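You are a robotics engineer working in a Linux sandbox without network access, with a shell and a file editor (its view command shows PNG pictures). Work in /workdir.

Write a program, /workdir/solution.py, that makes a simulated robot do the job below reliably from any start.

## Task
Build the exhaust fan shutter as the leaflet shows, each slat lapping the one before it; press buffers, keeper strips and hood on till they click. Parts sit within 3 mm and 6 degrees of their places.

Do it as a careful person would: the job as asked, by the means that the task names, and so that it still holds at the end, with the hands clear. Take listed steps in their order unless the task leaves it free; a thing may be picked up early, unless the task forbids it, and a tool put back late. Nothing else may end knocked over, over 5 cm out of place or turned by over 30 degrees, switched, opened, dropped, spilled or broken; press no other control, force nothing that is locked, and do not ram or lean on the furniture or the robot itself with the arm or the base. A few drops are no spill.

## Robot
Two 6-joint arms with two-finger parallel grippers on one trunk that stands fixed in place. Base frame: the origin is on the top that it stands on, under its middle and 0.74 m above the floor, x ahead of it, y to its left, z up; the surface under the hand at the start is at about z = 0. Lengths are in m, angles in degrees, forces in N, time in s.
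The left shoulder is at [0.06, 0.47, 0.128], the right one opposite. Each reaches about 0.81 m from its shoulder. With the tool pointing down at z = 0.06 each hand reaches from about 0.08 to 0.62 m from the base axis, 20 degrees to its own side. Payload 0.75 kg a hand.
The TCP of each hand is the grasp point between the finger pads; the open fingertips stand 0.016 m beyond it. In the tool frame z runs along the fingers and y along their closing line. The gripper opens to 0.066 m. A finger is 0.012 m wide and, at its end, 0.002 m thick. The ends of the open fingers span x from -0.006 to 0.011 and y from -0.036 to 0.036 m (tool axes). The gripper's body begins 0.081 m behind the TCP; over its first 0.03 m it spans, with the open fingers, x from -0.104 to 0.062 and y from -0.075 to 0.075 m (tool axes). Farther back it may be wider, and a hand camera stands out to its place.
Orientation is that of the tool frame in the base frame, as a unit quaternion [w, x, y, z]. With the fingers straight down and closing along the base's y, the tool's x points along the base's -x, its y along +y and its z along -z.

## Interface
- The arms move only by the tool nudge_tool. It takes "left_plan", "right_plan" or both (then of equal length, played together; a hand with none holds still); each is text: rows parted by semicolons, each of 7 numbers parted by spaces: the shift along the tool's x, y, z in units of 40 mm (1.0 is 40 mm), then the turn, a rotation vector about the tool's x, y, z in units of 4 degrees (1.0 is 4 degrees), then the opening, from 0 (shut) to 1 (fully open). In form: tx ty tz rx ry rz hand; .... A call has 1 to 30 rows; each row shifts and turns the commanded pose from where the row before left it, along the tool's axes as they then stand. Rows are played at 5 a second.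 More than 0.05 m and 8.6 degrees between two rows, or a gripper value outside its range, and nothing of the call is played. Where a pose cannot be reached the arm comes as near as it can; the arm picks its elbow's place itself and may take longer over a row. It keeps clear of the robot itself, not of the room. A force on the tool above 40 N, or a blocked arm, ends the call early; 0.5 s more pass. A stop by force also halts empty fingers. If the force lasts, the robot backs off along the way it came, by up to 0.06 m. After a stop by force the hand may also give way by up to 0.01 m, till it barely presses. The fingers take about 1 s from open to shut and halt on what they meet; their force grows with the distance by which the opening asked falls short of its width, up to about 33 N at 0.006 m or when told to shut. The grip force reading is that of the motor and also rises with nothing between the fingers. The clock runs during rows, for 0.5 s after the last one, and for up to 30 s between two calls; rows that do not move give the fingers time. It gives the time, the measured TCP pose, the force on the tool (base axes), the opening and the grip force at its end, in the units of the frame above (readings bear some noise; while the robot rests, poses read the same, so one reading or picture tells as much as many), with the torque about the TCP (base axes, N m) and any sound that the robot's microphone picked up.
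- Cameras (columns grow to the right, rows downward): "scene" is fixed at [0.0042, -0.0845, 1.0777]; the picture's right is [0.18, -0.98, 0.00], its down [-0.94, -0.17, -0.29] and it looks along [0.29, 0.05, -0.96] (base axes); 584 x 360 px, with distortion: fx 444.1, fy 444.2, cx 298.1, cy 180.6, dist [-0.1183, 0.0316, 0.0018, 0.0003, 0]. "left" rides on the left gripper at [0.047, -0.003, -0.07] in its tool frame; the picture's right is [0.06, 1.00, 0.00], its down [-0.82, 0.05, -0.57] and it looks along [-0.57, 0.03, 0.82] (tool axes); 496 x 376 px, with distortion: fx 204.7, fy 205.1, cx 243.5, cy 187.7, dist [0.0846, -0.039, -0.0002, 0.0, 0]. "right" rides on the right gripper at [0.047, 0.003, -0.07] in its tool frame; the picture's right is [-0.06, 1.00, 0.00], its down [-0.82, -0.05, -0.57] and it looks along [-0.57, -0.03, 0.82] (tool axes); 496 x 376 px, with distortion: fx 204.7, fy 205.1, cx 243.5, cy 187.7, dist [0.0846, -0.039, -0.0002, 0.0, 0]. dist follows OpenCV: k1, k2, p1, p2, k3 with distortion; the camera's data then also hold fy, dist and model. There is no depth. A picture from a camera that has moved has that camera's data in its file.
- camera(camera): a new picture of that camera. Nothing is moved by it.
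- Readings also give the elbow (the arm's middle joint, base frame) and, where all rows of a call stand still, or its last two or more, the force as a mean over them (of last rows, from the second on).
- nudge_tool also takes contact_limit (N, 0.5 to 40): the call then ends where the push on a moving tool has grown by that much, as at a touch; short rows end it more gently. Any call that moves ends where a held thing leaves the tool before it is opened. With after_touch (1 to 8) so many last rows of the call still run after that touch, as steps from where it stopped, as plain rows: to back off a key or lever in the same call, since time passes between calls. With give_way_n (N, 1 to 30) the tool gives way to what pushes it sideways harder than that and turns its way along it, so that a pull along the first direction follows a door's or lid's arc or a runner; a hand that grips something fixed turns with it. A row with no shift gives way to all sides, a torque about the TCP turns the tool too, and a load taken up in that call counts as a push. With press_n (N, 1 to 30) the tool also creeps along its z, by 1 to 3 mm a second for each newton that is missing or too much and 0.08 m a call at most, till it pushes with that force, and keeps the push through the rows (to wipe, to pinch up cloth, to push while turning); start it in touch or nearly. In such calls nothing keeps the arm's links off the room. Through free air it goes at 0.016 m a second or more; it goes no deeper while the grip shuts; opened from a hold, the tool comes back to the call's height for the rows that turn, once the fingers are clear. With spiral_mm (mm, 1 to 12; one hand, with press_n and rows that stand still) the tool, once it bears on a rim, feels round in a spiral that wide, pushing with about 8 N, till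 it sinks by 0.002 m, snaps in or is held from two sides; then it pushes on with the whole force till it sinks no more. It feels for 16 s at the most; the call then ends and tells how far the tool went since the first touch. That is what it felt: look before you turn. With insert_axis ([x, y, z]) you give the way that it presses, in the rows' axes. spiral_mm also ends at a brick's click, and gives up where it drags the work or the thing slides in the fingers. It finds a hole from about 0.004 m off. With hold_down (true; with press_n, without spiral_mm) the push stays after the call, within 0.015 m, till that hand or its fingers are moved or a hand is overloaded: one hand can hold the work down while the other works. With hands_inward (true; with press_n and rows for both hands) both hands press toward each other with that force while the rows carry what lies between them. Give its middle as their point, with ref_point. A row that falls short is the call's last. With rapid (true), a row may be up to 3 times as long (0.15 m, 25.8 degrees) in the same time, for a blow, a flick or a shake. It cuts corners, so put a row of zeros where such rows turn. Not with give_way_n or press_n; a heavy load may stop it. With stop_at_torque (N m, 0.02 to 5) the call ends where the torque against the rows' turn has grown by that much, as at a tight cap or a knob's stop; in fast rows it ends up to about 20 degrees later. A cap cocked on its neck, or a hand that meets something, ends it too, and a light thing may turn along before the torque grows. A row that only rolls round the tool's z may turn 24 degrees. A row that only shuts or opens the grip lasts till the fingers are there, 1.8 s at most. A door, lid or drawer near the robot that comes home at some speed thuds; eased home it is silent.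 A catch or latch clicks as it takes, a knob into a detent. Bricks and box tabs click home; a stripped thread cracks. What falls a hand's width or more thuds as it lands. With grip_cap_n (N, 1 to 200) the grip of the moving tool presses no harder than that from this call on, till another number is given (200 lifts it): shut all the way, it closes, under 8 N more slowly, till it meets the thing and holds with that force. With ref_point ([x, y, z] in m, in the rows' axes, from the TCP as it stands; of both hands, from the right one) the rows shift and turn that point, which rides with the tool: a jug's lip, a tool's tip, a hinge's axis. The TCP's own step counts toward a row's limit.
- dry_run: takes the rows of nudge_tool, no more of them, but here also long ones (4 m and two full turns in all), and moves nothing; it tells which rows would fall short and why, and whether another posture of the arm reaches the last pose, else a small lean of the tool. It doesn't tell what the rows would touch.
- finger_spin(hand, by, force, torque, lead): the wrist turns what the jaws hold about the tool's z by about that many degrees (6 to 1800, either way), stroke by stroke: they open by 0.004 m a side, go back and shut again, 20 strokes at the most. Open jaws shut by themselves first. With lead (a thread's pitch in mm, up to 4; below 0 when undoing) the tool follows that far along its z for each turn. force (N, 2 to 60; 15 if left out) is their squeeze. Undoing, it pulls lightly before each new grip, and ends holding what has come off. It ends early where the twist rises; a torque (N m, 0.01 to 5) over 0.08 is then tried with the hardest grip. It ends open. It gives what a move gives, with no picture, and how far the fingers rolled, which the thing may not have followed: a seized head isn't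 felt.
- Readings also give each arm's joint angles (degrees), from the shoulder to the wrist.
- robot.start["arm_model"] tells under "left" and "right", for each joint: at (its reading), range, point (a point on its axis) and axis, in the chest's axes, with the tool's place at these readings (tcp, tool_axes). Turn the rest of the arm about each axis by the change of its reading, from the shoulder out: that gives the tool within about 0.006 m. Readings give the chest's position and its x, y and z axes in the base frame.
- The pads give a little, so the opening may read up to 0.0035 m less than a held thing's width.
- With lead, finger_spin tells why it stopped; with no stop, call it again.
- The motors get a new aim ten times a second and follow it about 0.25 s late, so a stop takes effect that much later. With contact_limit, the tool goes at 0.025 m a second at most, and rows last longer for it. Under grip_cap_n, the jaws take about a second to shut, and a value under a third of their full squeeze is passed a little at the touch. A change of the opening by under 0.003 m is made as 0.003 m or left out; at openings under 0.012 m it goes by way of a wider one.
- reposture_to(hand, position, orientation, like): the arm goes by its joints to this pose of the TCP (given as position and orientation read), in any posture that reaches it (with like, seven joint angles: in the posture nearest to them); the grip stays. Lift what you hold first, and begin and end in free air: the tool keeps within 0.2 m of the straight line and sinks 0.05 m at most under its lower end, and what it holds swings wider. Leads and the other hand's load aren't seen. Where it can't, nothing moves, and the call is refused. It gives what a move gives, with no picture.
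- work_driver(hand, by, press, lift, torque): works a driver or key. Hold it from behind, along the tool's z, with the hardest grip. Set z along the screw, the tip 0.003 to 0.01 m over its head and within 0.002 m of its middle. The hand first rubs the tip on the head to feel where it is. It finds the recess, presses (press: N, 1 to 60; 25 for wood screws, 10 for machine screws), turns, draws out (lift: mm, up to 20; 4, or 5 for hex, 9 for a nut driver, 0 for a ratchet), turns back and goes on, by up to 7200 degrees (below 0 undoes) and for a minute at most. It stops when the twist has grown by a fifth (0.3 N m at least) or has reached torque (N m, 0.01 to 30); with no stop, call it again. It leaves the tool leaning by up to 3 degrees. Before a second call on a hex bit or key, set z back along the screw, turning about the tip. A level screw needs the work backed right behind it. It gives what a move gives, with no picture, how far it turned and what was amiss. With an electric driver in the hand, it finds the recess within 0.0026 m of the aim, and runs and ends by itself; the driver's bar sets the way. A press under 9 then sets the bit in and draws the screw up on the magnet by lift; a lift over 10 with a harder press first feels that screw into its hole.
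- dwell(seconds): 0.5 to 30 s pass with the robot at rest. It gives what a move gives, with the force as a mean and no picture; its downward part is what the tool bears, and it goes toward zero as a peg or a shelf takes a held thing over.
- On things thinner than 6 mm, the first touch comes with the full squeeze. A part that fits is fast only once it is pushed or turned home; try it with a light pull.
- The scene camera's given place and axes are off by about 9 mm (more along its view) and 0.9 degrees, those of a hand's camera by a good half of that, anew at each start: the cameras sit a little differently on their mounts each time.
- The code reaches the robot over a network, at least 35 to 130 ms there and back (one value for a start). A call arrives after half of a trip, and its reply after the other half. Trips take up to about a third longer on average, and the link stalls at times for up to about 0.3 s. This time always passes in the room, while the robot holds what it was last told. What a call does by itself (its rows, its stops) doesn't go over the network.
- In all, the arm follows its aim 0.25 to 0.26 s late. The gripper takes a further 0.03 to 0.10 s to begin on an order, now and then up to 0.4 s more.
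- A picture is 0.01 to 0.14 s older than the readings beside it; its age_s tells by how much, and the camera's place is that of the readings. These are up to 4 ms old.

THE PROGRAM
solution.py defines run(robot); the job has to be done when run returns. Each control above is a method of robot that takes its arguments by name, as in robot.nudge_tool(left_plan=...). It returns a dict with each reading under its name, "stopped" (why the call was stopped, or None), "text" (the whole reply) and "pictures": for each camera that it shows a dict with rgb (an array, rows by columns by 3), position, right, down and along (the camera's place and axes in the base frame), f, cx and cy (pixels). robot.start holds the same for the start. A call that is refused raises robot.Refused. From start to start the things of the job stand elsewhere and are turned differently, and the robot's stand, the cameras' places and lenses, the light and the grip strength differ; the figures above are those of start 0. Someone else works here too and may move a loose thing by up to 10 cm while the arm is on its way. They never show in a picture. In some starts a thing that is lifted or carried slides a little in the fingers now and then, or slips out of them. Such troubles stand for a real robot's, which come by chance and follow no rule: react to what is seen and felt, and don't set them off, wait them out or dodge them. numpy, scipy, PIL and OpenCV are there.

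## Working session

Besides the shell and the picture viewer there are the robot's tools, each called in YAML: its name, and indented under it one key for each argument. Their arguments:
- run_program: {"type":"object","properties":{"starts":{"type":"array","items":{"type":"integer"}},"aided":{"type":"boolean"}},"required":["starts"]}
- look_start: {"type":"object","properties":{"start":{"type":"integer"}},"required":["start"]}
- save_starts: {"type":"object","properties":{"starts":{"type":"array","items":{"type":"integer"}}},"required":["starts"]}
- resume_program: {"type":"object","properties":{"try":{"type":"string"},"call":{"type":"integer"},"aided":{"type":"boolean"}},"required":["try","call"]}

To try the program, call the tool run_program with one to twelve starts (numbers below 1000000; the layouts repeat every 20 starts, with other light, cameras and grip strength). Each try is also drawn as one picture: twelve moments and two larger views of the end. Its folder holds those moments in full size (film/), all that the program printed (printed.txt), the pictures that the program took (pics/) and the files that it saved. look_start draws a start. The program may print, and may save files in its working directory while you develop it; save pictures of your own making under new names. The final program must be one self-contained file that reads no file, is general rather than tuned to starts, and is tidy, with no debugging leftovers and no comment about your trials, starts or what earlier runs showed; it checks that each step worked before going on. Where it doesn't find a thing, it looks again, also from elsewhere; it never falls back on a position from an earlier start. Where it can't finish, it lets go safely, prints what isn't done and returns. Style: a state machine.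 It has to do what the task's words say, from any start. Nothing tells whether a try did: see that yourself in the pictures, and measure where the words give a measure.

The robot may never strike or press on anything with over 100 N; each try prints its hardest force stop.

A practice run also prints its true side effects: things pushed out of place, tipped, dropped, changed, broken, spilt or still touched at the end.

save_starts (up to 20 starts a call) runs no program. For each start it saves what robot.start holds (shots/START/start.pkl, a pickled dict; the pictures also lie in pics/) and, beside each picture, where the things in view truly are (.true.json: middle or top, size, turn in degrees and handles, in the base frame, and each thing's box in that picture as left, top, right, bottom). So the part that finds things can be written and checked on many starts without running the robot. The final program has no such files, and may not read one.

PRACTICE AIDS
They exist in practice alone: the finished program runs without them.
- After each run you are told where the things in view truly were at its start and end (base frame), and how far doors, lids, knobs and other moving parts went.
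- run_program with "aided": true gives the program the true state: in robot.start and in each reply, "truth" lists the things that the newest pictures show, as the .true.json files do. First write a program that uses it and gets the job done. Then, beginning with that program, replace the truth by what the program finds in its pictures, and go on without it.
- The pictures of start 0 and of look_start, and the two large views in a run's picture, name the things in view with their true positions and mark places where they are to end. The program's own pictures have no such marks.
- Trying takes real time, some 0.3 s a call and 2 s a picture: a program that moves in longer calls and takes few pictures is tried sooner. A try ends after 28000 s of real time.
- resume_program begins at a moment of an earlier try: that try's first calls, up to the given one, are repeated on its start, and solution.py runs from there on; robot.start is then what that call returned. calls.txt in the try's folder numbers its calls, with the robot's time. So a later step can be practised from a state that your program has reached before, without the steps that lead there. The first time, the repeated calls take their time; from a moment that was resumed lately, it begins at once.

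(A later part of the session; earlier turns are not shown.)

```bash
cd /workdir && cat src/parts.py src/hand.py src/plan.py
```

```text
from src.world import *

# The parts, in mm. Each has x along its length and z up; the frame has y from the sill to the head.
POCKETS = -46.3 + 28.1 * np.arange(5)
WALL_TOP = 34
BOARD_TOP = 9 * MM


def frame_solids():
    solids = [box(-70.1, 70.1, -96, -70.2, 1.5, 19, "pale"), box(-70.1, 70.1, 74.1, 96, 1.5, WALL_TOP, "pale")]
    for s in (-1, 1):
        solids += [box(82.2 * s, 90.1 * s, -96, 96, 1.5, WALL_TOP, "pale"), box(90.1 * s, 106 * s, -96, 96, 1.5, 3.9, "pale"),
                   box(70.1 * s, 82.2 * s, -96, 96, 1.5, 25.7, "pale"), box(63.4 * s, 70.1 * s, -70.2, 74.1, 1.5, 3.6, "pale")]
        starts = [[(y + 4.9, WALL_TOP), (y + 3, 29.7), (y + 3, 25.7)] for y in np.r_[-99, POCKETS]]
        ends = [[(y - 3, 25.7), (y - 3, 29.7), (y - 4.9, WALL_TOP)] for y in POCKETS] + [[(96, 25.7), (96, WALL_TOP)]]
        solids += [prism(0, 70.1 * s, 82.2 * s, a + b, "pale") for a, b in zip(starts, ends)]
        solids += [rod(2, WALL_TOP, 43.2, x * s, y, 2.65, "pale") for x, y in ((81, -80.1), (81, 80.1), (45, 86.1))]
        solids += [rod(2, 19, 26.3, 40 * s, -79.3, 2.3, "pale")] + [rod(2, 3.9, 4, 98.1 * s, y, 2.8, "black") for y in (-80, 80)]
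    return solids


def rectangle(y0, y1, z0, z1):
    return [(0, y, z) for y in (y0, y1) for z in (z0, z1)]


def placed(x, y, z, R=None):
    return pose(R, np.array([x, y, z]) * MM)


def handle(section, offsets, clear, R=np.eye(3)):
    """Where a part can be gripped: its cross-section, how far from its middle, and how far the fingertips stay off its foot."""
    return SimpleNamespace(section=np.array(section) @ R.T * MM, axis=R[:, 0], offsets=np.array(offsets) * MM, clear=clear * MM)


class Kind:
    """A kind of part.

    rests: the ways in which it can lie, each with how unusual that is; wobble: by how many degrees it may lie off a rest
    (roll, pitch); twins: turns that change nothing about it; ends: its points that have to meet the frame; entry: the
    height over its seat at which they first can; pegs: the places on its top that are pressed; pins: its black points."""

    def __init__(self, name, solids, spacing, handles, rests, wobble, twins, ends, entry=0, play=0.9, pegs=(), pins=()):
        self.name, self.solids, self.shape, self.handles = name, solids, Shape(solids, spacing), handles
        self.rests, self.wobble, self.twins, self.entry = rests, wobble, [pose(R) for R in twins], entry * MM
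        self.play = play
        self.ends, self.pegs, self.pins = (np.reshape(points, (-1, 3)) * MM for points in (ends, pegs, pins))
        low, high = self.shape.corners.min(0), self.shape.corners.max(0)
        self.middle, self.size = (low + high) / 2, high - low
        self.corners = np.array(list(itertools.product(*zip(low, high))))

    def outline(self, margin):
        return self.corners + margin * np.sign(self.corners - self.middle)


def rolls(*ways):
    return [(turn(Z, yaw) @ turn(X, roll), odd) for roll, odd in ways for yaw in (0, 180)]


SAME = [np.eye(3)]
HALF_TURN = [np.eye(3), turn(Z, 180)]
FRAME = Kind(
    "frame", frame_solids(), 4.0,
    handles=[handle(rectangle(74.1, 96, 0, WALL_TOP), [0, 20, -20], 11)]
    + [handle(rectangle(70.1, 90.1, 0, WALL_TOP), [0], 11, turn(Z, yaw)) for yaw in (-90, 90)],
    rests=[(turn(Z, yaw), 0) for yaw in (0, 90, 180, 270)], wobble=(1.5, 1.5), twins=SAME, ends=[(0, 90, 0), (0, -90, 0)])
SCREEN = Kind(
    "insect screen",
    [box(61 * s, 68.6 * s, -70.7, 70.7, 0, 4, "green") for s in (-1, 1)] + [box(-61, 61, 63 * s, 70.7 * s, 0, 4, "green") for s in (-1, 1)]
    + [box(-61, 61, -5.85, 5.85, 3.5, 16, "green"), box(-61, 61, -63, 63, 3, 3.5, "mesh")], 4.0,
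    handles=[handle(rectangle(-6, 6, 4, 16), [18], 2.5)],
    rests=[(turn(Z, yaw), 0) for yaw in (0, 90)], wobble=(4, 4), twins=HALF_TURN, ends=[(68, 70, 0), (-68, -70, 0)], entry=30, play=1.4)
BUFFER_BODY = rod(2, 0, 12, 0, 0, 6, "red", 16)
BUFFER = Kind(
    "buffer", [BUFFER_BODY], 1.5,
    handles=[handle(BUFFER_BODY.corners / MM @ R, [0], clear, R)
             for R, clear in [(turn(Z, yaw), 3) for yaw in range(0, 180, 30)] + [(turn(Y, 90), 1.5)]],
    rests=[(np.eye(3), 0)] + [(turn(Z, yaw) @ turn(Y, 90), 0.02) for yaw in range(0, 180, 45)], wobble=(0.5, 0.5),
    twins=[turn(Z, yaw) for yaw in range(0, 360, 30)], ends=[(0, 0, 0)], entry=7.5, pegs=[(0, 0, 12)])
SLAT = Kind(
    "slat", [box(-68.7, 68.7, -18.4, 16.4, -3.1, -1.3, "pale"), box(-68.7, 68.7, -18.4, -16.9, -1.3, 7, "pale"),
             rod(0, -68.7, 68.7, 15.4, -4.3, 2.95, "grey")] + [rod(0, 68.7 * s, 80.5 * s, 15.4, -4.3, 2.25, "black") for s in (-1, 1)], 3.0,
    handles=[handle([(0, -18.4, -3.1), (0, 15.4, -7.3), (0, 18.4, -4.3), (0, -18.4, 7)], [28, 36, 20], 2.2)],
    rests=rolls((0, 0), (165, 0.15)), wobble=(6, 4), twins=SAME, ends=[(80, 15.4, -4.3), (-80, 15.4, -4.3)], entry=7, play=1.3,
    pins=[(75, 15.4, -4.3), (-75, 15.4, -4.3)])
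KEEPER = Kind(
    "keeper strip", [box(-88, 88, -8.95, 8.95, 0, 12, "dark")] + [rod(2, 12, 12.1, 80.2 * s, 0, 3.6, "black") for s in (-1, 1)], 3.0,
    handles=[handle(rectangle(-9, 9, 0, 12), [38, 46, 18, 10], 3)],
    rests=[(np.eye(3), 0)] + rolls((90, 0.1)), wobble=(5, 4), twins=HALF_TURN, ends=[(80, 0, 0), (-80, 0, 0)], entry=9,
    pegs=[(72, 0, 12), (-72, 0, 12)])
HOOD = Kind(
    "hood", [box(-69, 69, -9, 9, 0, 9.8, "pale"), box(-69, 69, 5.75, 8.9, 9.8, 22.9, "pale"),
             prism(0, -69, 69, [(8.9, 22.9), (1.4, 36), (-1.75, 36), (5.75, 22.9)], "pale")]
    + [rod(2, z, z + 0.1, 45 * s, 0, 3.45, "black") for s in (-1, 1) for z in (-0.1, 9.8)], 3.0,
    handles=[handle([(0, y, z) for y, z in ((-9, 0), (9, 0), (8.9, 22.9), (1.4, 36), (-1.75, 36), (-9, 9.8))], [24, 34, 14, 46], 3)],
    rests=rolls((0, 0), (90, 0), (116, 0), (-102, 0.05)), wobble=(8, 4), twins=SAME, ends=[(45, 0, 0), (-45, 0, 0)], entry=9,
    pegs=[(45, 0, 36), (-45, 0, 36)])


def slat_pose(pocket, height, roll):
    return placed(0, pocket, height, turn(X, -roll)) @ placed(0, -15.4, 4.3)


def seat(kind, T, release=None):
    """A part's place in the frame's axes, and the pose at which the fingers let go of it."""
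    return SimpleNamespace(kind=kind, T=T, release=T if release is None else release)


# In the leaflet's order.
SEATS = ([seat(SCREEN, placed(0, 1.95, 3.8))] + [seat(BUFFER, placed(x, -79.3, 19)) for x in (40, -40)]
         + [seat(SLAT, slat_pose(y, 28, 4), slat_pose(y, 30.5, 6)) for y in POCKETS]
         + [seat(KEEPER, placed(x, 0, WALL_TOP, turn(Z, 90))) for x in (81, -81)] + [seat(HOOD, placed(0, 86.1, WALL_TOP))])
from src.parts import *

# The joints stick until their command leads them by this much; the shoulder's share grows with its load.
DEAD_BAND = np.radians([0.14, 0.135, 0.42, 0.18, 0.22, 0.15])
STIFFNESS = np.array([340.0, 340, 340, 110, 110, 110])
JOINT_NOISE = np.radians([0.06, 0.1, 0.12, 0.1, 0.12, 0.12])
WAIST_LIMIT = np.radians(75)
FINGERTIPS = np.array([[0.004, 0, TIP]])


class Trouble(Exception):
    """A step did not go as it should."""


def finger_points(opening):
    """Points on the fingers, in the tool's axes."""
    rings = [(16, (-1, 4, 9), (0, 2.3)), (11, (-2.8, 10), (0.5, 4.3)), (6, (-4.5, 11), (1, 6.3)), (-4, (-8, 13), (2, 10.4)),
             (-14, (-12, 15), (3, 14.4)), (-35, (-20, 21), (23,))]
    return np.array([(x, side * (y + opening / 2 / MM), z) for z, xs, ys in rings for x in xs for y in ys for side in (-1, 1)]) * MM


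# Points on the gripper's body and its camera, in the tool's axes.
BODY_POINTS = np.array([(x, y, z) for x in (-104, -20, 62) for y in range(-75, 76, 25) for z in (-81, -130)]
                       + [(66, y, -62) for y in (-22, 22)] + [(x, y, -52) for x in (-28, 32) for y in (-55, 55)]
                       + [(x, y, -220) for x in (-45, 45) for y in (-45, 45)]) * MM


class Hand(Body):
    """One arm: moves its fingers to true poses, in spite of the friction in its joints."""

    def __init__(self, robot, side):
        super().__init__(robot.start, side)
        self.robot, self.reply = robot, robot.start
        self.q = self.joints(self.reply)
        self.command, self.sent, self.band = self.q.copy(), self.q.copy(), DEAD_BAND.copy()
        self.opening = FULL_OPENING
        self.clicks = 0
        self.mirror = np.array([1, np.sign(self.shoulder[1]), 1])
        self.find_fingers(self.reply["pictures"][side])
        self.blank = self.view(self.reply["pictures"][side], self.reply)

    @property
    def T(self):
        return self.tool(self.q)

    @property
    def width(self):
        return self.reply[self.side + "_gripper_width"]

    @property
    def force(self):
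        return np.array(self.reply[self.side + "_wrist_force"])

    @property
    def shoulder(self):
        return self.chain.points[1]

    def look(self):
        return self.view(self.robot.camera(camera=self.side)["pictures"][self.side], self.reply)

    def joints_for(self, T, near=None):
        """The readings at which the fingers are truly at T, or None if that is not well within reach."""
        base, hand = self.ends(self.errors)
        goal = inv(base) @ T @ inv(hand)
        wrist = goal[:3, 3] - 0.2 * goal[:3, 2] - self.shoulder
        if np.linalg.norm(wrist) > 0.594 or np.linalg.norm(wrist[:2]) < 0.1:
            return None
        q = near
        if near is None:
            q, home = self.chain.zero.copy(), self.chain.points[4] - self.shoulder
            q[0] += (np.arctan2(wrist[1], wrist[0]) - np.arctan2(home[1], home[0])) * self.chain.axes[0, 2]
            now, _, axes = self.chain.links(q)
            q[5] += rotvec(goal[:3, :3] @ now[:3, :3].T) @ axes[5]
        q = self.chain.inverse(goal, q)
        if q is None:
            return None
        q = q - self.offsets(q, self.errors)
        if near is None:
            q[5] = (q[5] + np.pi) % (2 * np.pi) - np.pi
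        low, high = self.chain.range.T
        return q if np.all((q > low + 0.04) & (q < high - 0.04)) and abs(q[0]) < WAIST_LIMIT else None

    def strain(self, *poses):
        """How awkward some poses are for the arm: 0 if all are easy, infinite if one is out of reach."""
        worst = 0
        for T in poses:
            q = self.joints_for(T)
            if q is None:
                return np.inf
            degrees = np.abs(np.degrees(q))
            worst = max(worst, ramp(degrees[0], 68, 75) + ramp(degrees[2], 40, 10) + ramp(degrees[4], 35, 15) + ramp(degrees[5], 150, 173))
        return worst

    def path(self, q, T, step):
        """Joint angles along the straight way from q to T, eased at both ends."""
        end = self.joints_for(T)
        if end is None:
            raise Trouble("a pose is out of reach")
        start = self.tool(q)
        count = max(np.linalg.norm(T[:3, 3] - start[:3, 3]) / step, np.abs(end - q).max() / np.radians(9) * min(2, 0.035 / step))
        count = int(count * 1.15) + 2
        pace = np.minimum(np.minimum(np.arange(count) + 1, count - np.arange(count)), 3)
        way, near = [], q
        for share in np.cumsum(pace) / pace.sum():
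            blend = q + (end - q) * share
            near = self.joints_for(pose(self.tool(blend)[:3, :3], start[:3, 3] + (T[:3, 3] - start[:3, 3]) * share), near)
            way.append(blend if near is None else near)
            near = way[-1]
        return way

    def way(self, poses, step=0.035):
        way = []
        for T in poses:
            if T is poses[-1] or np.abs(gap(T, self.tool(way[-1] if way else self.q))).max() > 2 * MM:
                way += self.path(way[-1] if way else self.q, T, step)
        return way

    def bands(self, q):
        load = abs(self.chain.weight_torque(q)[1])
        return self.band * (1, max(load, 2), 1, 1, 1, 1)

    def play(self, commands, **options):
        """Sends joint commands as rows."""
        rows, aim = [], self.chain.forward(self.command)
        for command in commands:
            whole = gap(self.chain.forward(command), aim)
            count = int(max(np.linalg.norm(whole[:3]) / 0.048, np.linalg.norm(whole[3:]) / np.radians(8.4))) + 1
            for _ in range(count):
                local = both(aim[:3, :3].T) @ whole / count
                rows.append(np.r_[local[:3] / 0.04, np.degrees(local[3:]) / 4, self.opening / FULL_OPENING])
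                aim = nudged(aim, whole / count)
        self.command = self.sent = commands[-1]
        for first in range(0, len(rows), 30):
            plan = "; ".join(" ".join(f"{value:.6f}" for value in row) for row in rows[first:first + 30])
            self.reply = self.robot.nudge_tool(**{self.side + "_plan": plan}, **options)
            self.q = self.joints(self.reply)
            self.clicks += sum(line.count("snap") + line.count("click") for line in self.reply["text"].splitlines() if "heard" in line)
            if self.reply["stopped"] or "out of reach" in self.reply["text"]:
                self.command = self.q.copy()
                raise Trouble(f"the {self.side} arm was stopped: {self.reply['stopped'] or 'out of reach'}")

    def follow(self, way, free=True, **options):
        """Leads the joints along a way. In free air, what they then lag by corrects the model of their friction."""
        commands, command, reached, sense = [], self.command, self.q, np.zeros(6)
        before, slack = self.q, self.command - self.q
        for q in way:
            moves = np.abs(q - reached) > np.radians(0.04)
            sense = np.where(moves, np.sign(q - reached), sense)
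            command, reached = np.where(moves, q + sense * self.bands(q), command), np.where(moves, q, reached)
            commands.append(command)
        self.play(commands, **options)
        if free:
            short = (reached - self.q) * sense
            stuck = (sense != 0) & (np.abs(self.q - before) < np.radians(0.04))
            self.command = self.command - sense * np.where(stuck, short + np.radians(0.03), 0.7 * short)
            reverse = (slack * sense < -0.5 * self.bands(self.q)) & (np.abs(way[-1] - before).max() < np.radians(4))
            self.band = np.clip(self.band * (1 + 0.15 * reverse * short / self.bands(self.q)), 0.6 * DEAD_BAND, 1.5 * DEAD_BAND)

    def move(self, *poses, step=0.035, **options):
        self.follow(self.way(poses, step), **options)

    def settle(self, T, points, tolerance, tries=8):
        """Creeps to T until some points of the tool are within (level, upright) mm of where T puts them."""
        scale = np.tile(1 / (np.array(tolerance)[[0, 0, 1]] * MM), len(points))
        for _ in range(tries):
            now = self.T
            miss = (apply(T, points) - apply(now, points)).ravel() * scale
            lean = gap(T, now)[3:] / np.radians(1.5)
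            if np.abs(miss).max() < 1 and np.abs(lean).max() < 1:
                return True
            J = self.chain.jacobian(self.q)
            J = np.vstack([np.vstack([J[:3] - skew(p) @ J[3:] for p in points @ now[:3, :3].T]) * scale[:, None], J[3:] / np.radians(1.5)])
            miss, best = np.r_[miss, lean], None
            lead = (self.command - self.q) / self.bands(self.q)
< truncated lines 286-289 >
...ISE * chosen * (1.5 - 0.5 * np.clip(lead * np.sign(step), -1, 1))
                cost = ((J @ step - miss) ** 2).sum() + 0.3 * ((J * noise) ** 2).sum()
                if np.abs(step).max() > np.radians(0.05) and (best is None or cost < best[0]):
                    best = cost, step
            if best is None:
                break
            self.follow([self.q + best[1]] * 2)
        return False

    def lower(self, T, points, level, stride=3 * MM):
        """Creeps down to T, holding some points of the tool on their lines. Returns by how much it was kept short."""
        free, stalls, lead = self.force[2], 0, 0
        short = (apply(self.T, points) - apply(T, points))[:, 2].mean()
        for _ in range(int(short / stride) + 6):
            if short < 0.7 * MM:
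                break
            self.settle(raised(T, max(0, short - stride)), points, (level, 0.6), 1)
            before, short = short, (apply(self.T, points) - apply(T, points))[:, 2].mean()
            stalls = stalls + 1 if before - short < 0.3 * min(before, stride) else 0
            lead = lead + self.sent - self.command if stalls else 0
            note("      lower", short * 1e3, gap(self.T, T) * np.repeat([1e3, 57.3], 3), "F", self.force)  #DEV
            if self.force[2] - free > (9, 5, 2, -np.inf)[stalls]:
                break
        self.command = self.command + lead
        return short

    def push(self, force, rows=4):
        """Bears with a force (base axes) on what the tool touches."""
        goal = self.q + self.chain.jacobian(self.q)[:3].T @ force / STIFFNESS
        self.play([self.command + (goal - self.command) * min(1, (k + 1) / (rows - 1)) for k in range(rows)])

    def grip(self, opening, **options):
        self.opening = float(np.clip(opening, 0, FULL_OPENING))
        self.play([self.command] * 3, **options)
from src.scene import *

CRUISING_HEIGHT = 0.075
FRAME_HOME = np.array([0.275, 0.045, 180])
LEANS = (0, 10, -10, 20, -20, 28, -28, 35, -40)
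PAD_GIVE = 1.1 * MM


def cheapest(options, extra):
    """Of some (cost, item), the one that costs least with extra(item) added, which is dear to reckon."""
    best = np.inf, None
    for cost, item in sorted(options, key=lambda option: option[0]):
        if cost >= best[0]:
            break
        best = min(best, (cost + extra(item), item), key=lambda option: option[0])
    return best


def footprint(half):
    """Points all over a level rectangle."""
    points = np.stack(np.meshgrid(*(np.linspace(-h, h, int(h / 0.004) + 1) for h in half), [0]), -1)
    return points.reshape(-1, 3)


def tilt(T):
    return angle(T[:3, 2], Z)


def slant(T):
    return angle(T[:3, 2], -Z)


class Grasp:
    """A way to grip a part from above, with the fingers closing level and the camera looking along the handle."""

    def __init__(self, handle, way, offset, lean):
        self.handle, self.way, self.offset, self.lean = handle, way, offset, lean

    def at(self, P):
        """The tool's pose for a part at P, and the part's width between the fingers."""
        axis = self.way * P[:3, :3] @ self.handle.axis
        across = unit(np.cross(-Z, axis))
        R = np.c_[np.cross(across, -Z), across, -Z] @ turn(Y, self.lean)
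        section = apply(P, self.handle.section) + self.offset * axis
        side, height = section @ across, section[:, 2]
        widest = min(height[side > side.max() - 2.5 * MM].max(), height[side < side.min() + 2.5 * MM].max())
        tips = min(height.min() + self.handle.clear, widest - 1.5 * MM) + 5 * MM * abs(R[2, 0])
        touch = section.mean(0) + across * ((side.max() + side.min()) / 2 - side.mean())
        touch[2] = min(touch[2], tips + 6 * MM)
        return pose(R, touch + R[:, 2] * (tips - touch[2]) / R[2, 2] - R @ FINGERTIPS[0]), np.ptp(side)


def grasps(kind, P):
    """The grasps of a part at P, each with its cost."""
    return [(abs(lean) / 15 + 0.25 * rank + 1.5 * (kind is FRAME and handle is not kind.handles[0]), Grasp(handle, way, offset, lean))
            for handle in kind.handles if abs(P[2, :3] @ handle.axis) < 0.45
            for way in (1, -1) for rank, offset in enumerate(handle.offsets) for lean in LEANS[:9 if kind is BUFFER else 7]]


def squared(kind, held):
    """A part's pose in the tool once the pads have turned it flat against them, if it is nearly so."""
    facing = held[:3, np.abs(held[1, :3]).argmax()]
    facing = facing * np.sign(facing[1])
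    if kind is BUFFER or angle(facing, Y) > 18:
        return held
    pads = pose(p=FINGERTIPS[0] - 3 * MM * Z)
    return pads @ pose(rot(np.cross(facing, Y))) @ inv(pads) @ held


def unrest(kind, P):
    """How far a part that is let go at P is from standing: 0 if it stands, 4 if it will lie, 8 on its head."""
    if kind is not BUFFER:
        return min(angle(P[2, :3], R[2]) / 10 + 4 * (R[2, 2] < 0.9) for R, _ in kind.rests)
    return min(abs(tilt(P) - rest) / 12 + rest / 22.5 + 9 * (abs(tilt(P) - rest) > 28) for rest in (0, 90, 180))


class Planner:
    """Chooses the poses of the hands."""

    def __init__(self, scene, hands):
        self.scene, self.hands, self.failed = scene, hands, []

    def effort(self, hand, T, opening, margin=0.0):
        """The cost of a pose: for an awkward posture, for coming near things, and for having failed before."""
        cost = hand.strain(T)
        if cost == np.inf:
            return cost
        fingers = margin + 1 * MM - self.scene.room(apply(T, finger_points(opening)))
        body = margin + 8 * MM - self.scene.room(apply(T, BODY_POINTS))
        again = sum(4 * np.exp(-np.sum((gap(T, other) / np.repeat([0.012, 0.3], 3)) ** 2)) for other in self.failed)
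        return cost + np.clip(fingers, 0, 6 * MM).sum() / (10 * MM) + max(body.max(), 0) / (3 * MM) + again

    def vantage(self, hand, corners, azimuth, dip=22):
        """A pose from which a hand's camera sees some corners, looking about that way and `dip` degrees off straight down."""
        def stand(option):
            swing, tip, aim, roll, distance = option
            R = turn(Z, azimuth + swing) @ turn(X, roll) @ DOWN @ turn(Y, aim - dip - tip)
            return pose(R, corners.mean(0) - R @ (turn(Y, -aim) @ Z * distance + hand.mount[:3, 3]))

        def extra(option):
            T = stand(option)
            hidden = 12 * np.mean(~hand.blank.shows(hand.blank.project(apply(inv(T @ hand.mount), corners))))
            return hidden + self.effort(hand, T, FULL_OPENING, 0.025)

        options = itertools.product((0, 20, -20, 45, -45, 90, -90, 180), (0, 15, -15), (18, 27), (0, 20, -20), np.arange(0.13, 0.29, 0.03))
        cost, best = cheapest([(abs(o[0]) / 40 + abs(o[1]) / 15 + abs(o[3]) / 15 + o[4] / 0.07, o) for o in options], extra)
        note("  vantage", hand.side, cost, best)  #DEV
        if cost > 14:
            raise Trouble("there is no place to look from")
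        return stand(best)

    def route(self, hand, T, load):
        """The joint angles of a way to T that stays high and clear of the tall things, with some points of a load."""
        points = np.vstack([BODY_POINTS, finger_points(FULL_OPENING), load])
        first, last = (raised(P, max(0, CRUISING_HEIGHT - apply(P, points)[:, 2].min())) for P in (hand.T, T))
        wanted = min(0.025, *(self.scene.elbow_room(apply(P, points)).min() - 2 * MM for P in (hand.T, T)))
        hubs = [(x, P[1, 3], max(first[2, 3], last[2, 3]) + lift) for lift in (0, 0.05) for x in (0.28, 0.22, 0.34) for P in (last, first)]
        best = -np.inf, None
        for stops in [[]] + [[pose(P[:3, :3], hub) for P in (first, last)] for hub in hubs]:
            stops = [P for P in [first] + stops + [last] if hand.joints_for(P) is not None]
            way = hand.way(stops + [T])
            room = min(self.scene.elbow_room(apply(hand.tool(q), points)).min() for q in way)
            best = max(best, (room, way), key=lambda option: option[0])
            if room > wanted:
                break
        return best[1]

    def frame_sites(self):
        """The best few places for the frame, each with its cost: on bare mat, where both hands reach all of it."""
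        space, sites = self.scene.open_space(), []
        for shift in itertools.product(np.arange(-30, 41, 10) * MM, np.arange(-30, 41, 5) * MM, (0, -6, 6)):
            x, y, yaw = FRAME_HOME + shift
            site = pose(turn(Z, yaw), (x, y, 0))
            under = apply(site, footprint(FRAME.size[:2] / 2))
            cramped = max(0, 0.014 - space[self.scene.cells(under)].min()) / (2 * MM)
            sites.append((self.remoteness(site) + cramped + 60 * np.mean(self.scene.ground(under) > 4 * MM), site))
        return sorted(sites, key=lambda site: site[0])[:6]

    @staticmethod
    def remoteness(T):
        """How far a frame at T is from where the hands reach it best; up to 1 is near enough."""
        return np.linalg.norm(np.r_[T[:2, 3] - FRAME_HOME[:2], wrap(heading(T) - FRAME_HOME[2])] / (0.025, 0.018, 12))

    def delivery(self, hand, held, width, goals):
        """The cheapest of some (cost, pose) to which a hand can bring a part."""
        options = [(cost + 0.1 * max(0, slant(P @ inv(held)) - 22), P) for cost, P in goals if slant(P @ inv(held)) < 38]
        return cheapest(options, lambda P: self.effort(hand, P @ inv(held), width + 3 * MM) + hand.strain(raised(P, 0.05) @ inv(held)))

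    @staticmethod
    def detour(kind, held):
        """The cost of a grip that cannot deliver: the part has to be handed over or set down first."""
        if kind is not BUFFER and slant(held) > 60:
            return 8 + 4 * ramp(abs(held[0, 3]), 0.045, 0.02)
        return 12 + min(unrest(kind, pose(DOWN @ turn(Y, lean)) @ held) for lean in LEANS)

    def pick(self, kind, P, goals):
        """The hand, grasp and opening with which to pick up a part at P."""
        sunk = max(0, np.median(self.scene.ground(apply(P, 1.6 * kind.corners))).clip(0, BOARD_TOP) * (kind is BUFFER)
                   - apply(P, kind.shape.corners)[:, 2].min())

        def extra(option):
            hand, grasp, spare = option
            T, width = grasp.at(P)
            cost = self.effort(hand, raised(T, sunk), width + spare) + hand.strain(raised(T, 0.05))
            if cost == np.inf:
                return cost
            held = squared(kind, inv(T) @ P)
            return cost + min(self.delivery(hand, held, width, goals)[0], self.detour(kind, held))

        options = [(cost + narrow, (hand, grasp, spare)) for cost, grasp in grasps(kind, P) for hand in self.hands
                   for narrow, spare in ((0, 0.013), (0.8, 0.007))]
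        cost, best = cheapest(options, extra)
        if best is None:
            raise Trouble(f"the {kind.name} is out of reach")
        note("  pick", best[0].side, cost, best[1].way, best[1].offset, best[1].lean, best[2], "sunk", sunk)  #DEV
        return best

    def parking(self, hand, kind, held, width, helper):
        """A pose in which to set a part down on bare ground, upright if it can be, where `helper` reaches it."""
        outline = footprint(kind.size[:2] / 2 + (0.03 if kind is BUFFER else 0.012))
        points = np.vstack([apply(held, kind.shape.corners), finger_points(width)])
        stances = [(unrest(kind, pose(R) @ held), R) for lean in LEANS for roll in (0, 6, -6) for R in [DOWN @ turn(X, roll) @ turn(Y, lean)]]
        stances = sorted(stances, key=lambda stance: stance[0])[:3]
        options = []
        for spot in grid((0.14, -0.42), (0.47, 0.43), 0.025).reshape(-1, 2):
            away = np.linalg.norm(spot - hand.T[:2, 3]) / 0.2 + 8 * ramp(np.linalg.norm(spot - helper.shoulder[:2]), 0.48, 0.66)
            for yaw in range(0, 360, 30):
                under = apply(pose(turn(Z, yaw), np.r_[spot, 0]), outline)
                heights = self.scene.ground(under)
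                level = min(np.median(heights), BOARD_TOP)
                rough = 30 * np.mean((np.abs(heights - level) > 3 * MM) | self.scene.over_frame(under))
                for cost, R in stances:
                    R = turn(Z, yaw) @ R
                    T = pose(R, np.r_[spot - (R @ apply(held, kind.middle))[:2], level - (points @ R[2]).min()])
                    options.append((cost + away + rough, T))
        cost, T = cheapest(options, lambda T: self.effort(hand, raised(T, 1 * MM), width + 0.008) + hand.strain(raised(T, 0.05)))
        note("  parking", cost, T)  #DEV
        if T is None:
            raise Trouble(f"there is nowhere to set the {kind.name} down")
        return T

    def poke(self, hand, point, along):
        """A pose in which the shut fingertips touch a point, lying across a part that runs `along` that heading."""
        options = []
        for yaw, lean, roll in itertools.product((90, -90, 45, -45, 135, -135), (0, 8, -8, 16, -16, 24, -24), (0, 10, -10)):
            R = turn(Z, along + yaw) @ DOWN @ turn(Y, lean) @ turn(X, roll)
            options.append((abs(abs(yaw) - 90) / 45 + abs(lean) / 8 + abs(roll) / 8, pose(R, point - R @ (FINGERTIPS[0] - np.sign(lean) * 3 * MM * X))))
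        T = cheapest(options, lambda T: self.effort(hand, raised(T, 4 * MM), 0) + hand.strain(raised(T, 0.04)))[1]
        if T is None:
            raise Trouble("a peg is out of reach")
        return T

    def meeting(self, giver, held, taker, kind, goals):
        """Where the giver is to hold out a part, and the taker's pose in the part's axes."""
        fingers = apply(inv(held), finger_points(0.04))
        takes = []
        for cost, grasp in grasps(kind, np.eye(4)):
            G, width = grasp.at(np.eye(4))
            apart = np.linalg.norm(apply(G, finger_points(width + 0.014))[:, None] - fingers, axis=2).min()
            takes.append((cost + 8 * ramp(apart, 0.035, 0.01) + min(self.delivery(taker, inv(G), width, goals)[0], 10), G))
        options = []
        for cost, G in sorted(takes, key=lambda take: take[0])[:4]:
            down = unit(G[:3, 2] + held[2, :3])
            across = unit(np.cross(down, X))
            level = np.c_[np.cross(across, down), across, down].T
            for x, y, yaw, roll in itertools.product((0.25, 0.32), (-0.16, -0.08, 0, 0.08, 0.16), range(0, 360, 20), (0, 12, -12)):
                P = pose(turn(Z, yaw) @ turn(X, roll) @ DOWN @ level, (x, y, 0.13))
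                if (P @ G)[1, 2] * taker.shoulder[1] < -0.6 * np.linalg.norm((P @ G)[:2, 2]) * abs(taker.shoulder[1]):
                    options.append((cost + abs(roll) / 12 + abs(wrap(2 * yaw)) / 80 + 1.0 * self.scene.over_frame(P[:3, 3]), (P, G)))

        def extra(option):
            P, G = option
            return (self.effort(giver, P @ inv(held), FULL_OPENING) + giver.strain(P @ inv(held) @ pose(p=-0.07 * Z))
                    + self.effort(taker, P @ G, FULL_OPENING) + taker.strain(P @ G @ pose(p=-0.09 * Z)))

        cost, best = cheapest(options, extra)
        note("  meeting", cost, best)  #DEV
        if best is None:
            raise Trouble("the hands cannot meet")
        return best
```

```bash
cd /workdir && for s in 0 10; do echo == $s; awk '/STATE next_part/{f=1} f' runs/024_start$s/detail.txt | cut -c1-220 | head -70; done
```

```text
== 0
89 STATE next_part frame 0 t=191.3 real=294
89 STATE find hood 0 t=191.3 real=294
89   leads [(0.82, [0.374, 0.311]), (0.81, [0.437, 0.311]), (0.8, [0.311, 0.311]), (0.77, [0.245, 0.311]), (0.71, [0.5, 0.308])]
90   vantage left 3.21 (20, 0, 18, 0, np.float64(0.19))
92   examine hood 0.796 90 [66. 58. 75. 80. 62. 61. 63. 53.] W0.80 m0.82 w0.73 c0.99 s3.9 n165
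92   vantage left 2.29 (0, 0, 27, 0, np.float64(0.16))
94   examine hood 0.709 90 [58. 72. 87. 88. 84. 85. 69. 72.] W0.88 m0.90 w0.75 c0.98 s1.8 n137
94   sight hood W0.67 m0.72 w0.63 c0.76 s3.6 n167 [ 4.4  0.2 -0.3 -0.7  2.7  0.3]
94 STATE pick hood 0 t=206.5 real=315
94   pick left 12.6 -1 0.046 -10 0.013 sunk 0
96   sight hood W0.70 m0.76 w0.54 c0.84 s3.1 n184 [-0.5 -2.6 -2.3 -1.2  0.8  0.6]
98       lower 18.7 [ 1.1  -0.25 18.72 -0.16  0.19 -0.03] F [-0.6 -1.   2. ]
99       lower 15 [ 0.23 -0.28 14.98 -0.05 -0.04 -0.18] F [0.4 0.1 0.2]
100       lower 9.42 [-1.13 -0.06  9.42  0.2   0.3  -0.08] F [-0.1 -0.1  0.9]
101       lower 5.31 [-0.33  0.13  5.31  0.31  0.38 -0.01] F [ 1.1 -0.2  3.2]
102       lower 5.13 [ 1.05 -0.48  5.13  0.14  0.05  0.12] F [-3.7  1.7 12.4]
102 PRINT hood, pick: something is in the fingers' way
102 STATE recover hood 0 t=217.0 real=330
105 STATE find hood 0 t=221.4 real=336
105   leads [(0.8, [0.44, 0.308]), (0.78, [0.308, 0.308]), (0.77, [0.245, 0.311]), (0.73, [0.5, 0.308]), (0.68, [0.314, -0.265])]
105   vantage left 3.21 (20, 0, 18, 0, np.float64(0.19))
107   examine hood 0.764 90 [62. 58. 68. 83. 58. 54. 62. 51.] W0.83 m0.84 w0.79 c1.00 s4.1 n174
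107   vantage left 2.29 (0, 0, 27, 0, np.float64(0.16))
109   examine hood 0.705 90 [45. 58. 91. 92. 88. 87. 65. 63.] W0.92 m0.94 w0.84 c1.00 s1.5 n132
109   sight hood W0.59 m0.67 w0.61 c0.75 s5.7 n177 [ 6.7 -0.7  2.9 -0.6 -0.2  0.2]
109 STATE pick hood 0 t=233.8 real=358
109   pick left 12.5 -1 0.046 20 0.013 sunk 2.36e-05
112   sight hood W0.87 m0.89 w0.80 c1.00 s3.1 n140 [ 1.  -0.7  2.5 -2.3 -1.   0.4]
114       lower 21 [-0.16 -0.33 20.96  0.11  0.38  0.15] F [-1.2  0.2  0.8]
115       lower 16.6 [ 0.04  0.57 16.64 -0.21 -0.2  -0.03] F [ 1.2 -0.2  0.8]
116       lower 12.8 [-0.71  1.03 12.79  0.12  0.41 -0.  ] F [-0.7  0.5  1.1]
117       lower 9 [ 0.35 -0.2   9.    0.01  0.2   0.02] F [ 0.2 -0.3  1.2]
118       lower 4.12 [-0.19  0.02  4.09  0.19  0.67  0.11] F [-0.7  0.2  0.3]
119       lower 1.97 [ 0.78 -0.29  1.95  0.15 -0.07 -0.21] F [-1.4 -0.2 12.7]
121   grip 35.6 36.1
123   held W0.87 m0.87 w0.78 c0.94 s0.6 n152 [ 0.7 -0.4  0.2 -0.3  0.7  0.7]
123 STATE route hood 0 t=258.4 real=393
123   route inf 8.72
123 STATE hand_over hood 0 t=258.4 real=393
123   meeting 1.73 (array([[ 0.97, -0.16, -0.18,  0.25],       [-0.  ,  0.73, -0.68,  0.16],       [ 0.24,  0.66,  0.71,  0.13],       [ 0.  ,  0.  ,  0.  ,  1.  ]]), array([[ 1.  ,  0.  ,  0.  ,  0.04],       [ 0.  , -1
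125   held W0.80 m0.86 w0.62 c0.92 s2.4 n149 [-0.7  1.2  1.5  0.3  1.7 -0.7]
129   sight hood W0.50 m0.54 w0.33 c0.69 s3.5 n227 [ 2.7  4.6 -7.8 -5.8 -1.7 -1.1]
129 PRINT hood, hand_over: the other hand does not see it
129 STATE recover hood 0 t=275.6 real=422
131 STATE set_down hood 0 t=278.1 real=425
131   parking 4.59 [[-0.47 -0.87 -0.17  0.12] [-0.81  0.5  -0.3   0.17] [ 0.34  0.   -0.94  0.02] [ 0.    0.    0.    1.  ]]
134       lower 14.3 [-0.29 -0.02 14.35  0.38  0.04 -0.02] F [0.2 0.  0.8]
135       lower 11.7 [-0.06 -0.46 11.79  0.5   0.07  0.1 ] F [-0.7 -0.1  1.1]
136       lower 9.15 [-0.08  0.46  9.26  0.88  0.12  0.01] F [-0.2  0.4  0.5]
137       lower 6.14 [ 0.43  0.38  6.29  1.07 -0.07 -0.32] F [0.4 0.9 0.9]
138       lower 4.38 [-0.24 -0.86  4.51  0.62 -0.58 -0.04] F [ 1.2 -0.6  0.7]
139       lower 1.55 [ 0.25  0.02  1.66  0.78 -0.03  0.43] F [ 0.8 -0.6  1. ]
140       lower 0.908 [ 0.31 -0.2   1.02  0.64 -0.34  0.09] F [ 0.5 -0.4  0.5]
141       lower -0.196 [-0.01 -0.51 -0.07  0.69 -0.42  0.09] F [0.3 2.2 6.3]
145 STATE find hood 0 t=298.9 real=458
145   leads [(0.81, [0.44, 0.308]), (0.77, [0.311, 0.308]), (0.76, [0.245, 0.308]), (0.73, [0.5, 0.308]), (0.68, [0.314, -0.268])]
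145   vantage left 3.98 (45, 0, 27, 0, np.float64(0.16))
147   examine hood 0.66 60 [46. 49. 81. 84. 77. 56. 53. 65.] W0.84 m0.87 w0.78 c0.98 s3.5 n185
147   vantage left 3.29 (0, -15, 27, 0, np.float64(0.16))
149   examine hood 0.678 60 [58. 58. 94. 87. 88. 80. 67. 69.] W0.94 m0.95 w0.89 c1.00 s2.1 n125
149   sight hood W0.88 m0.88 w0.83 c0.99 s2.3 n202 [ 1.7 -1.3 -1.  -1.3 -2.8 -0. ]
149 STATE pick hood 0 t=308.8 real=479
149   pick left 9.23 1 0.046 0 0.013 sunk 0.0143
152   sight hood W0.74 m0.78 w0.64 c0.81 s2.1 n149 [-1.6  0.1 -0.1  0.8 -0.4 -0.3]
154       lower 20 [ 0.42  0.18 19.96 -0.01  0.26  0.17] F [-0.5 -0.9  1. ]
155       lower 14.7 [-0.27 -0.25 14.65  0.43  0.4   0.01] F [ 0.8 -0.7  1.6]
156       lower 11.4 [-0.19 -0.6  11.42  0.71  0.56  0.01] F [-1.6  1.3  7.3]
157       lower 11.1 [ 0.24 -0.71 11.1  -0.24  0.19  0.24] F [-5.8  7.8 28.7]
157 PRINT hood, pick: something is in the fingers' way
157 STATE recover hood 0 t=327.0 real=504
== 10
91 STATE next_part frame 0 t=207.1 real=318
91 STATE find hood 0 t=207.1 real=318
91   leads [(0.82, [0.47, -0.271]), (0.78, [0.398, 0.266]), (0.76, [0.335, 0.266]), (0.76, [0.269, 0.263]), (0.72, [0.449, -0.01])]
91   vantage right 3.41 (-45, 0, 27, 0, np.float64(0.16))
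93   examine hood 0.862 90 [60. 41. 53. 53. 89. 43. 36. 44.] W0.89 m0.92 w0.79 c1.00 s2.2 n263
93   vantage right 2.29 (0, 0, 27, 0, np.float64(0.16))
95   examine hood 0.814 90 [64. 57. 73. 63. 85. 66. 62. 62.] W0.85 m0.92 w0.60 c1.00 s1.8 n206
95   sight hood W0.86 m0.92 w0.60 c1.00 s0.7 n207 [ 0.1  0.1  0.3 -0.2 -0.3  0. ]
95 STATE pick hood 0 t=219.2 real=338
95   pick right 14.2 -1 0.046 0 0.013 sunk 0
97   sight hood W0.89 m0.91 w0.81 c0.96 s0.6 n234 [ 0.1 -0.   0.2  0.3 -0.1 -0. ]
99       lower 33.5 [ 0.19 -0.01 33.52 -0.14  0.23 -0.18] F [0.4 0.4 0.9]
100       lower 28.7 [-0.04 -0.47 28.71  0.05 -0.18  0.22] F [-0.3 -0.1  1.4]
101       lower 23.4 [-0.59 -0.82 23.43  0.2  -0.71  0.23] F [0.9 0.1 0.5]
102       lower 18.8 [-0.53 -0.12 18.78  0.33 -0.55 -0.12] F [-0.4  1.1  1.7]
103       lower 13.9 [-0.78  0.3  13.97  0.41 -0.15 -0.05] F [-0.3  0.1  1.5]
104       lower 9.06 [-0.89 -0.9   9.06 -0.02  0.11  0.07] F [-1.4 -0.1  0.9]
105       lower 8.56 [ 0.17 -0.6   8.58  0.3  -0.05  0.06] F [-4.3 -2.  11.8]
105 PRINT hood, pick: something is in the fingers' way
105 STATE recover hood 0 t=236.5 real=361
108 STATE find hood 0 t=241.1 real=367
108   leads [(0.79, [0.398, 0.266]), (0.76, [0.335, 0.263]), (0.76, [0.269, 0.263]), (0.73, [0.518, 0.233]), (0.72, [0.449, -0.01])]
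108   vantage right 3.41 (-45, 0, 27, 0, np.float64(0.16))
110   examine hood 0.84 90 [58. 42. 52. 50. 87. 46. 39. 43.] W0.87 m0.89 w0.74 c1.00 s2.0 n285
110   vantage right 2.29 (0, 0, 27, 0, np.float64(0.16))
112   examine hood 0.832 90 [67. 58. 72. 64. 91. 65. 64. 61.] W0.91 m0.95 w0.78 c1.00 s2.0 n204
112   sight hood W0.88 m0.89 w0.74 c1.00 s0.6 n286 [-0.1 -0.3 -0.1  0.2 -0.1  0.1]
112 STATE pick hood 0 t=252.8 real=383
112   pick right 14.2 1 0.046 0 0.013 sunk 0
114   sight hood W0.94 m0.94 w0.89 c0.96 s0.5 n233 [ 0.  -0.1  0.  -0.1 -0.2 -0. ]
118       lower 34.6 [-0.34  0.42 34.64  0.16 -0.41 -0.11] F [ 4.8  1.5 -1. ]
119       lower 30.2 [-1.54 -0.7  30.23  0.14 -0.44 -0.01] F [ 3.4  1.4 -0.6]
120       lower 27.6 [-0.25 -0.6  27.62  0.4  -1.26 -0.02] F [2.8 2.  0. ]
121       lower 22.6 [-1.11 -0.69 22.59  0.57 -1.95  0.07] F [ 3.5  1.7 -1.1]
122       lower 19 [-0.76 -0.86 18.92  0.62 -1.87  0.04] F [-0.8 -0.1  0.5]
123       lower 15.4 [-0.21  0.55 15.4   0.61 -2.02 -0.06] F [-0.7  0.3  1. ]
124       lower 10.6 [-1.22  0.41 10.59  0.37 -1.45 -0.07] F [-1.7 -1.2  0.4]
125       lower 8.89 [-1.57 -0.02  8.86  0.46 -1.19  0.02] F [-2.7 -1.7  5.1]
126       lower 8.81 [-1.38 -0.01  8.77  0.55 -1.14  0.09] F [-3.9 -3.6  9.8]
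126 PRINT hood, pick: something is in the fingers' way
126 STATE recover hood 0 t=269.3 real=404
129 STATE find hood 0 t=273.9 real=410
129   leads [(0.79, [0.398, 0.266]), (0.76, [0.335, 0.263]), (0.76, [0.269, 0.263]), (0.73, [0.518, 0.233]), (0.73, [0.449, -0.01])]
129   vantage right 3.41 (-45, 0, 27, 0, np.float64(0.16))
131   examine hood 0.846 90 [55. 43. 51. 49. 83. 40. 35. 41.] W0.83 m0.87 w0.61 c1.00 s2.0 n289
131   vantage right 2.29 (0, 0, 27, 0, np.float64(0.16))
133   examine hood 0.829 90 [59. 58. 73. 65. 90. 68. 65. 62.] W0.90 m0.94 w0.75 c1.00 s1.9 n204
133   sight hood W0.84 m0.87 w0.61 c1.00 s0.4 n289 [0.2 0.2 0.1 0.  0.1 0.1]
133 STATE pick hood 0 t=283.4 real=426
133   pick right 15.5 -1 0.046 -20 0.013 sunk 0
135   sight hood W0.79 m0.87 w0.60 c0.81 s0.3 n213 [-0.1 -0.2 -0.1  0.1 -0.  -0.1]
137       lower 32.9 [-0.43  0.09 32.89  0.19 -0.07 -0.11] F [0.5 0.4 1. ]
138       lower 27.9 [-1.15  0.03 27.93  0.13  0.29 -0.18] F [0.3 0.5 1.6]
139       lower 23.2 [-0.93 -0.16 23.23 -0.03  0.59 -0.15] F [0.2 0.4 0.9]
140       lower 18.8 [ 0.15 -0.32 18.78 -0.16  0.46 -0.18] F [-0.8 -0.5  0. ]
141       lower 14.5 [ 0.07 -0.38 14.51 -0.19  0.64  0.31] F [-1.9 -0.4  0.2]
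142       lower 10.9 [ 0.97  0.28 10.95 -0.43 -0.07  0.12] F [ 0.2 -1.   1.4]
143       lower 8.62 [ 0.64 -0.15  8.63 -0.29 -0.07 -0.72] F [-0.7 -1.8 11.1]
143 PRINT hood, pick: something is in the fingers' way
143 STATE recover hood 0 t=301.2 real=448
```

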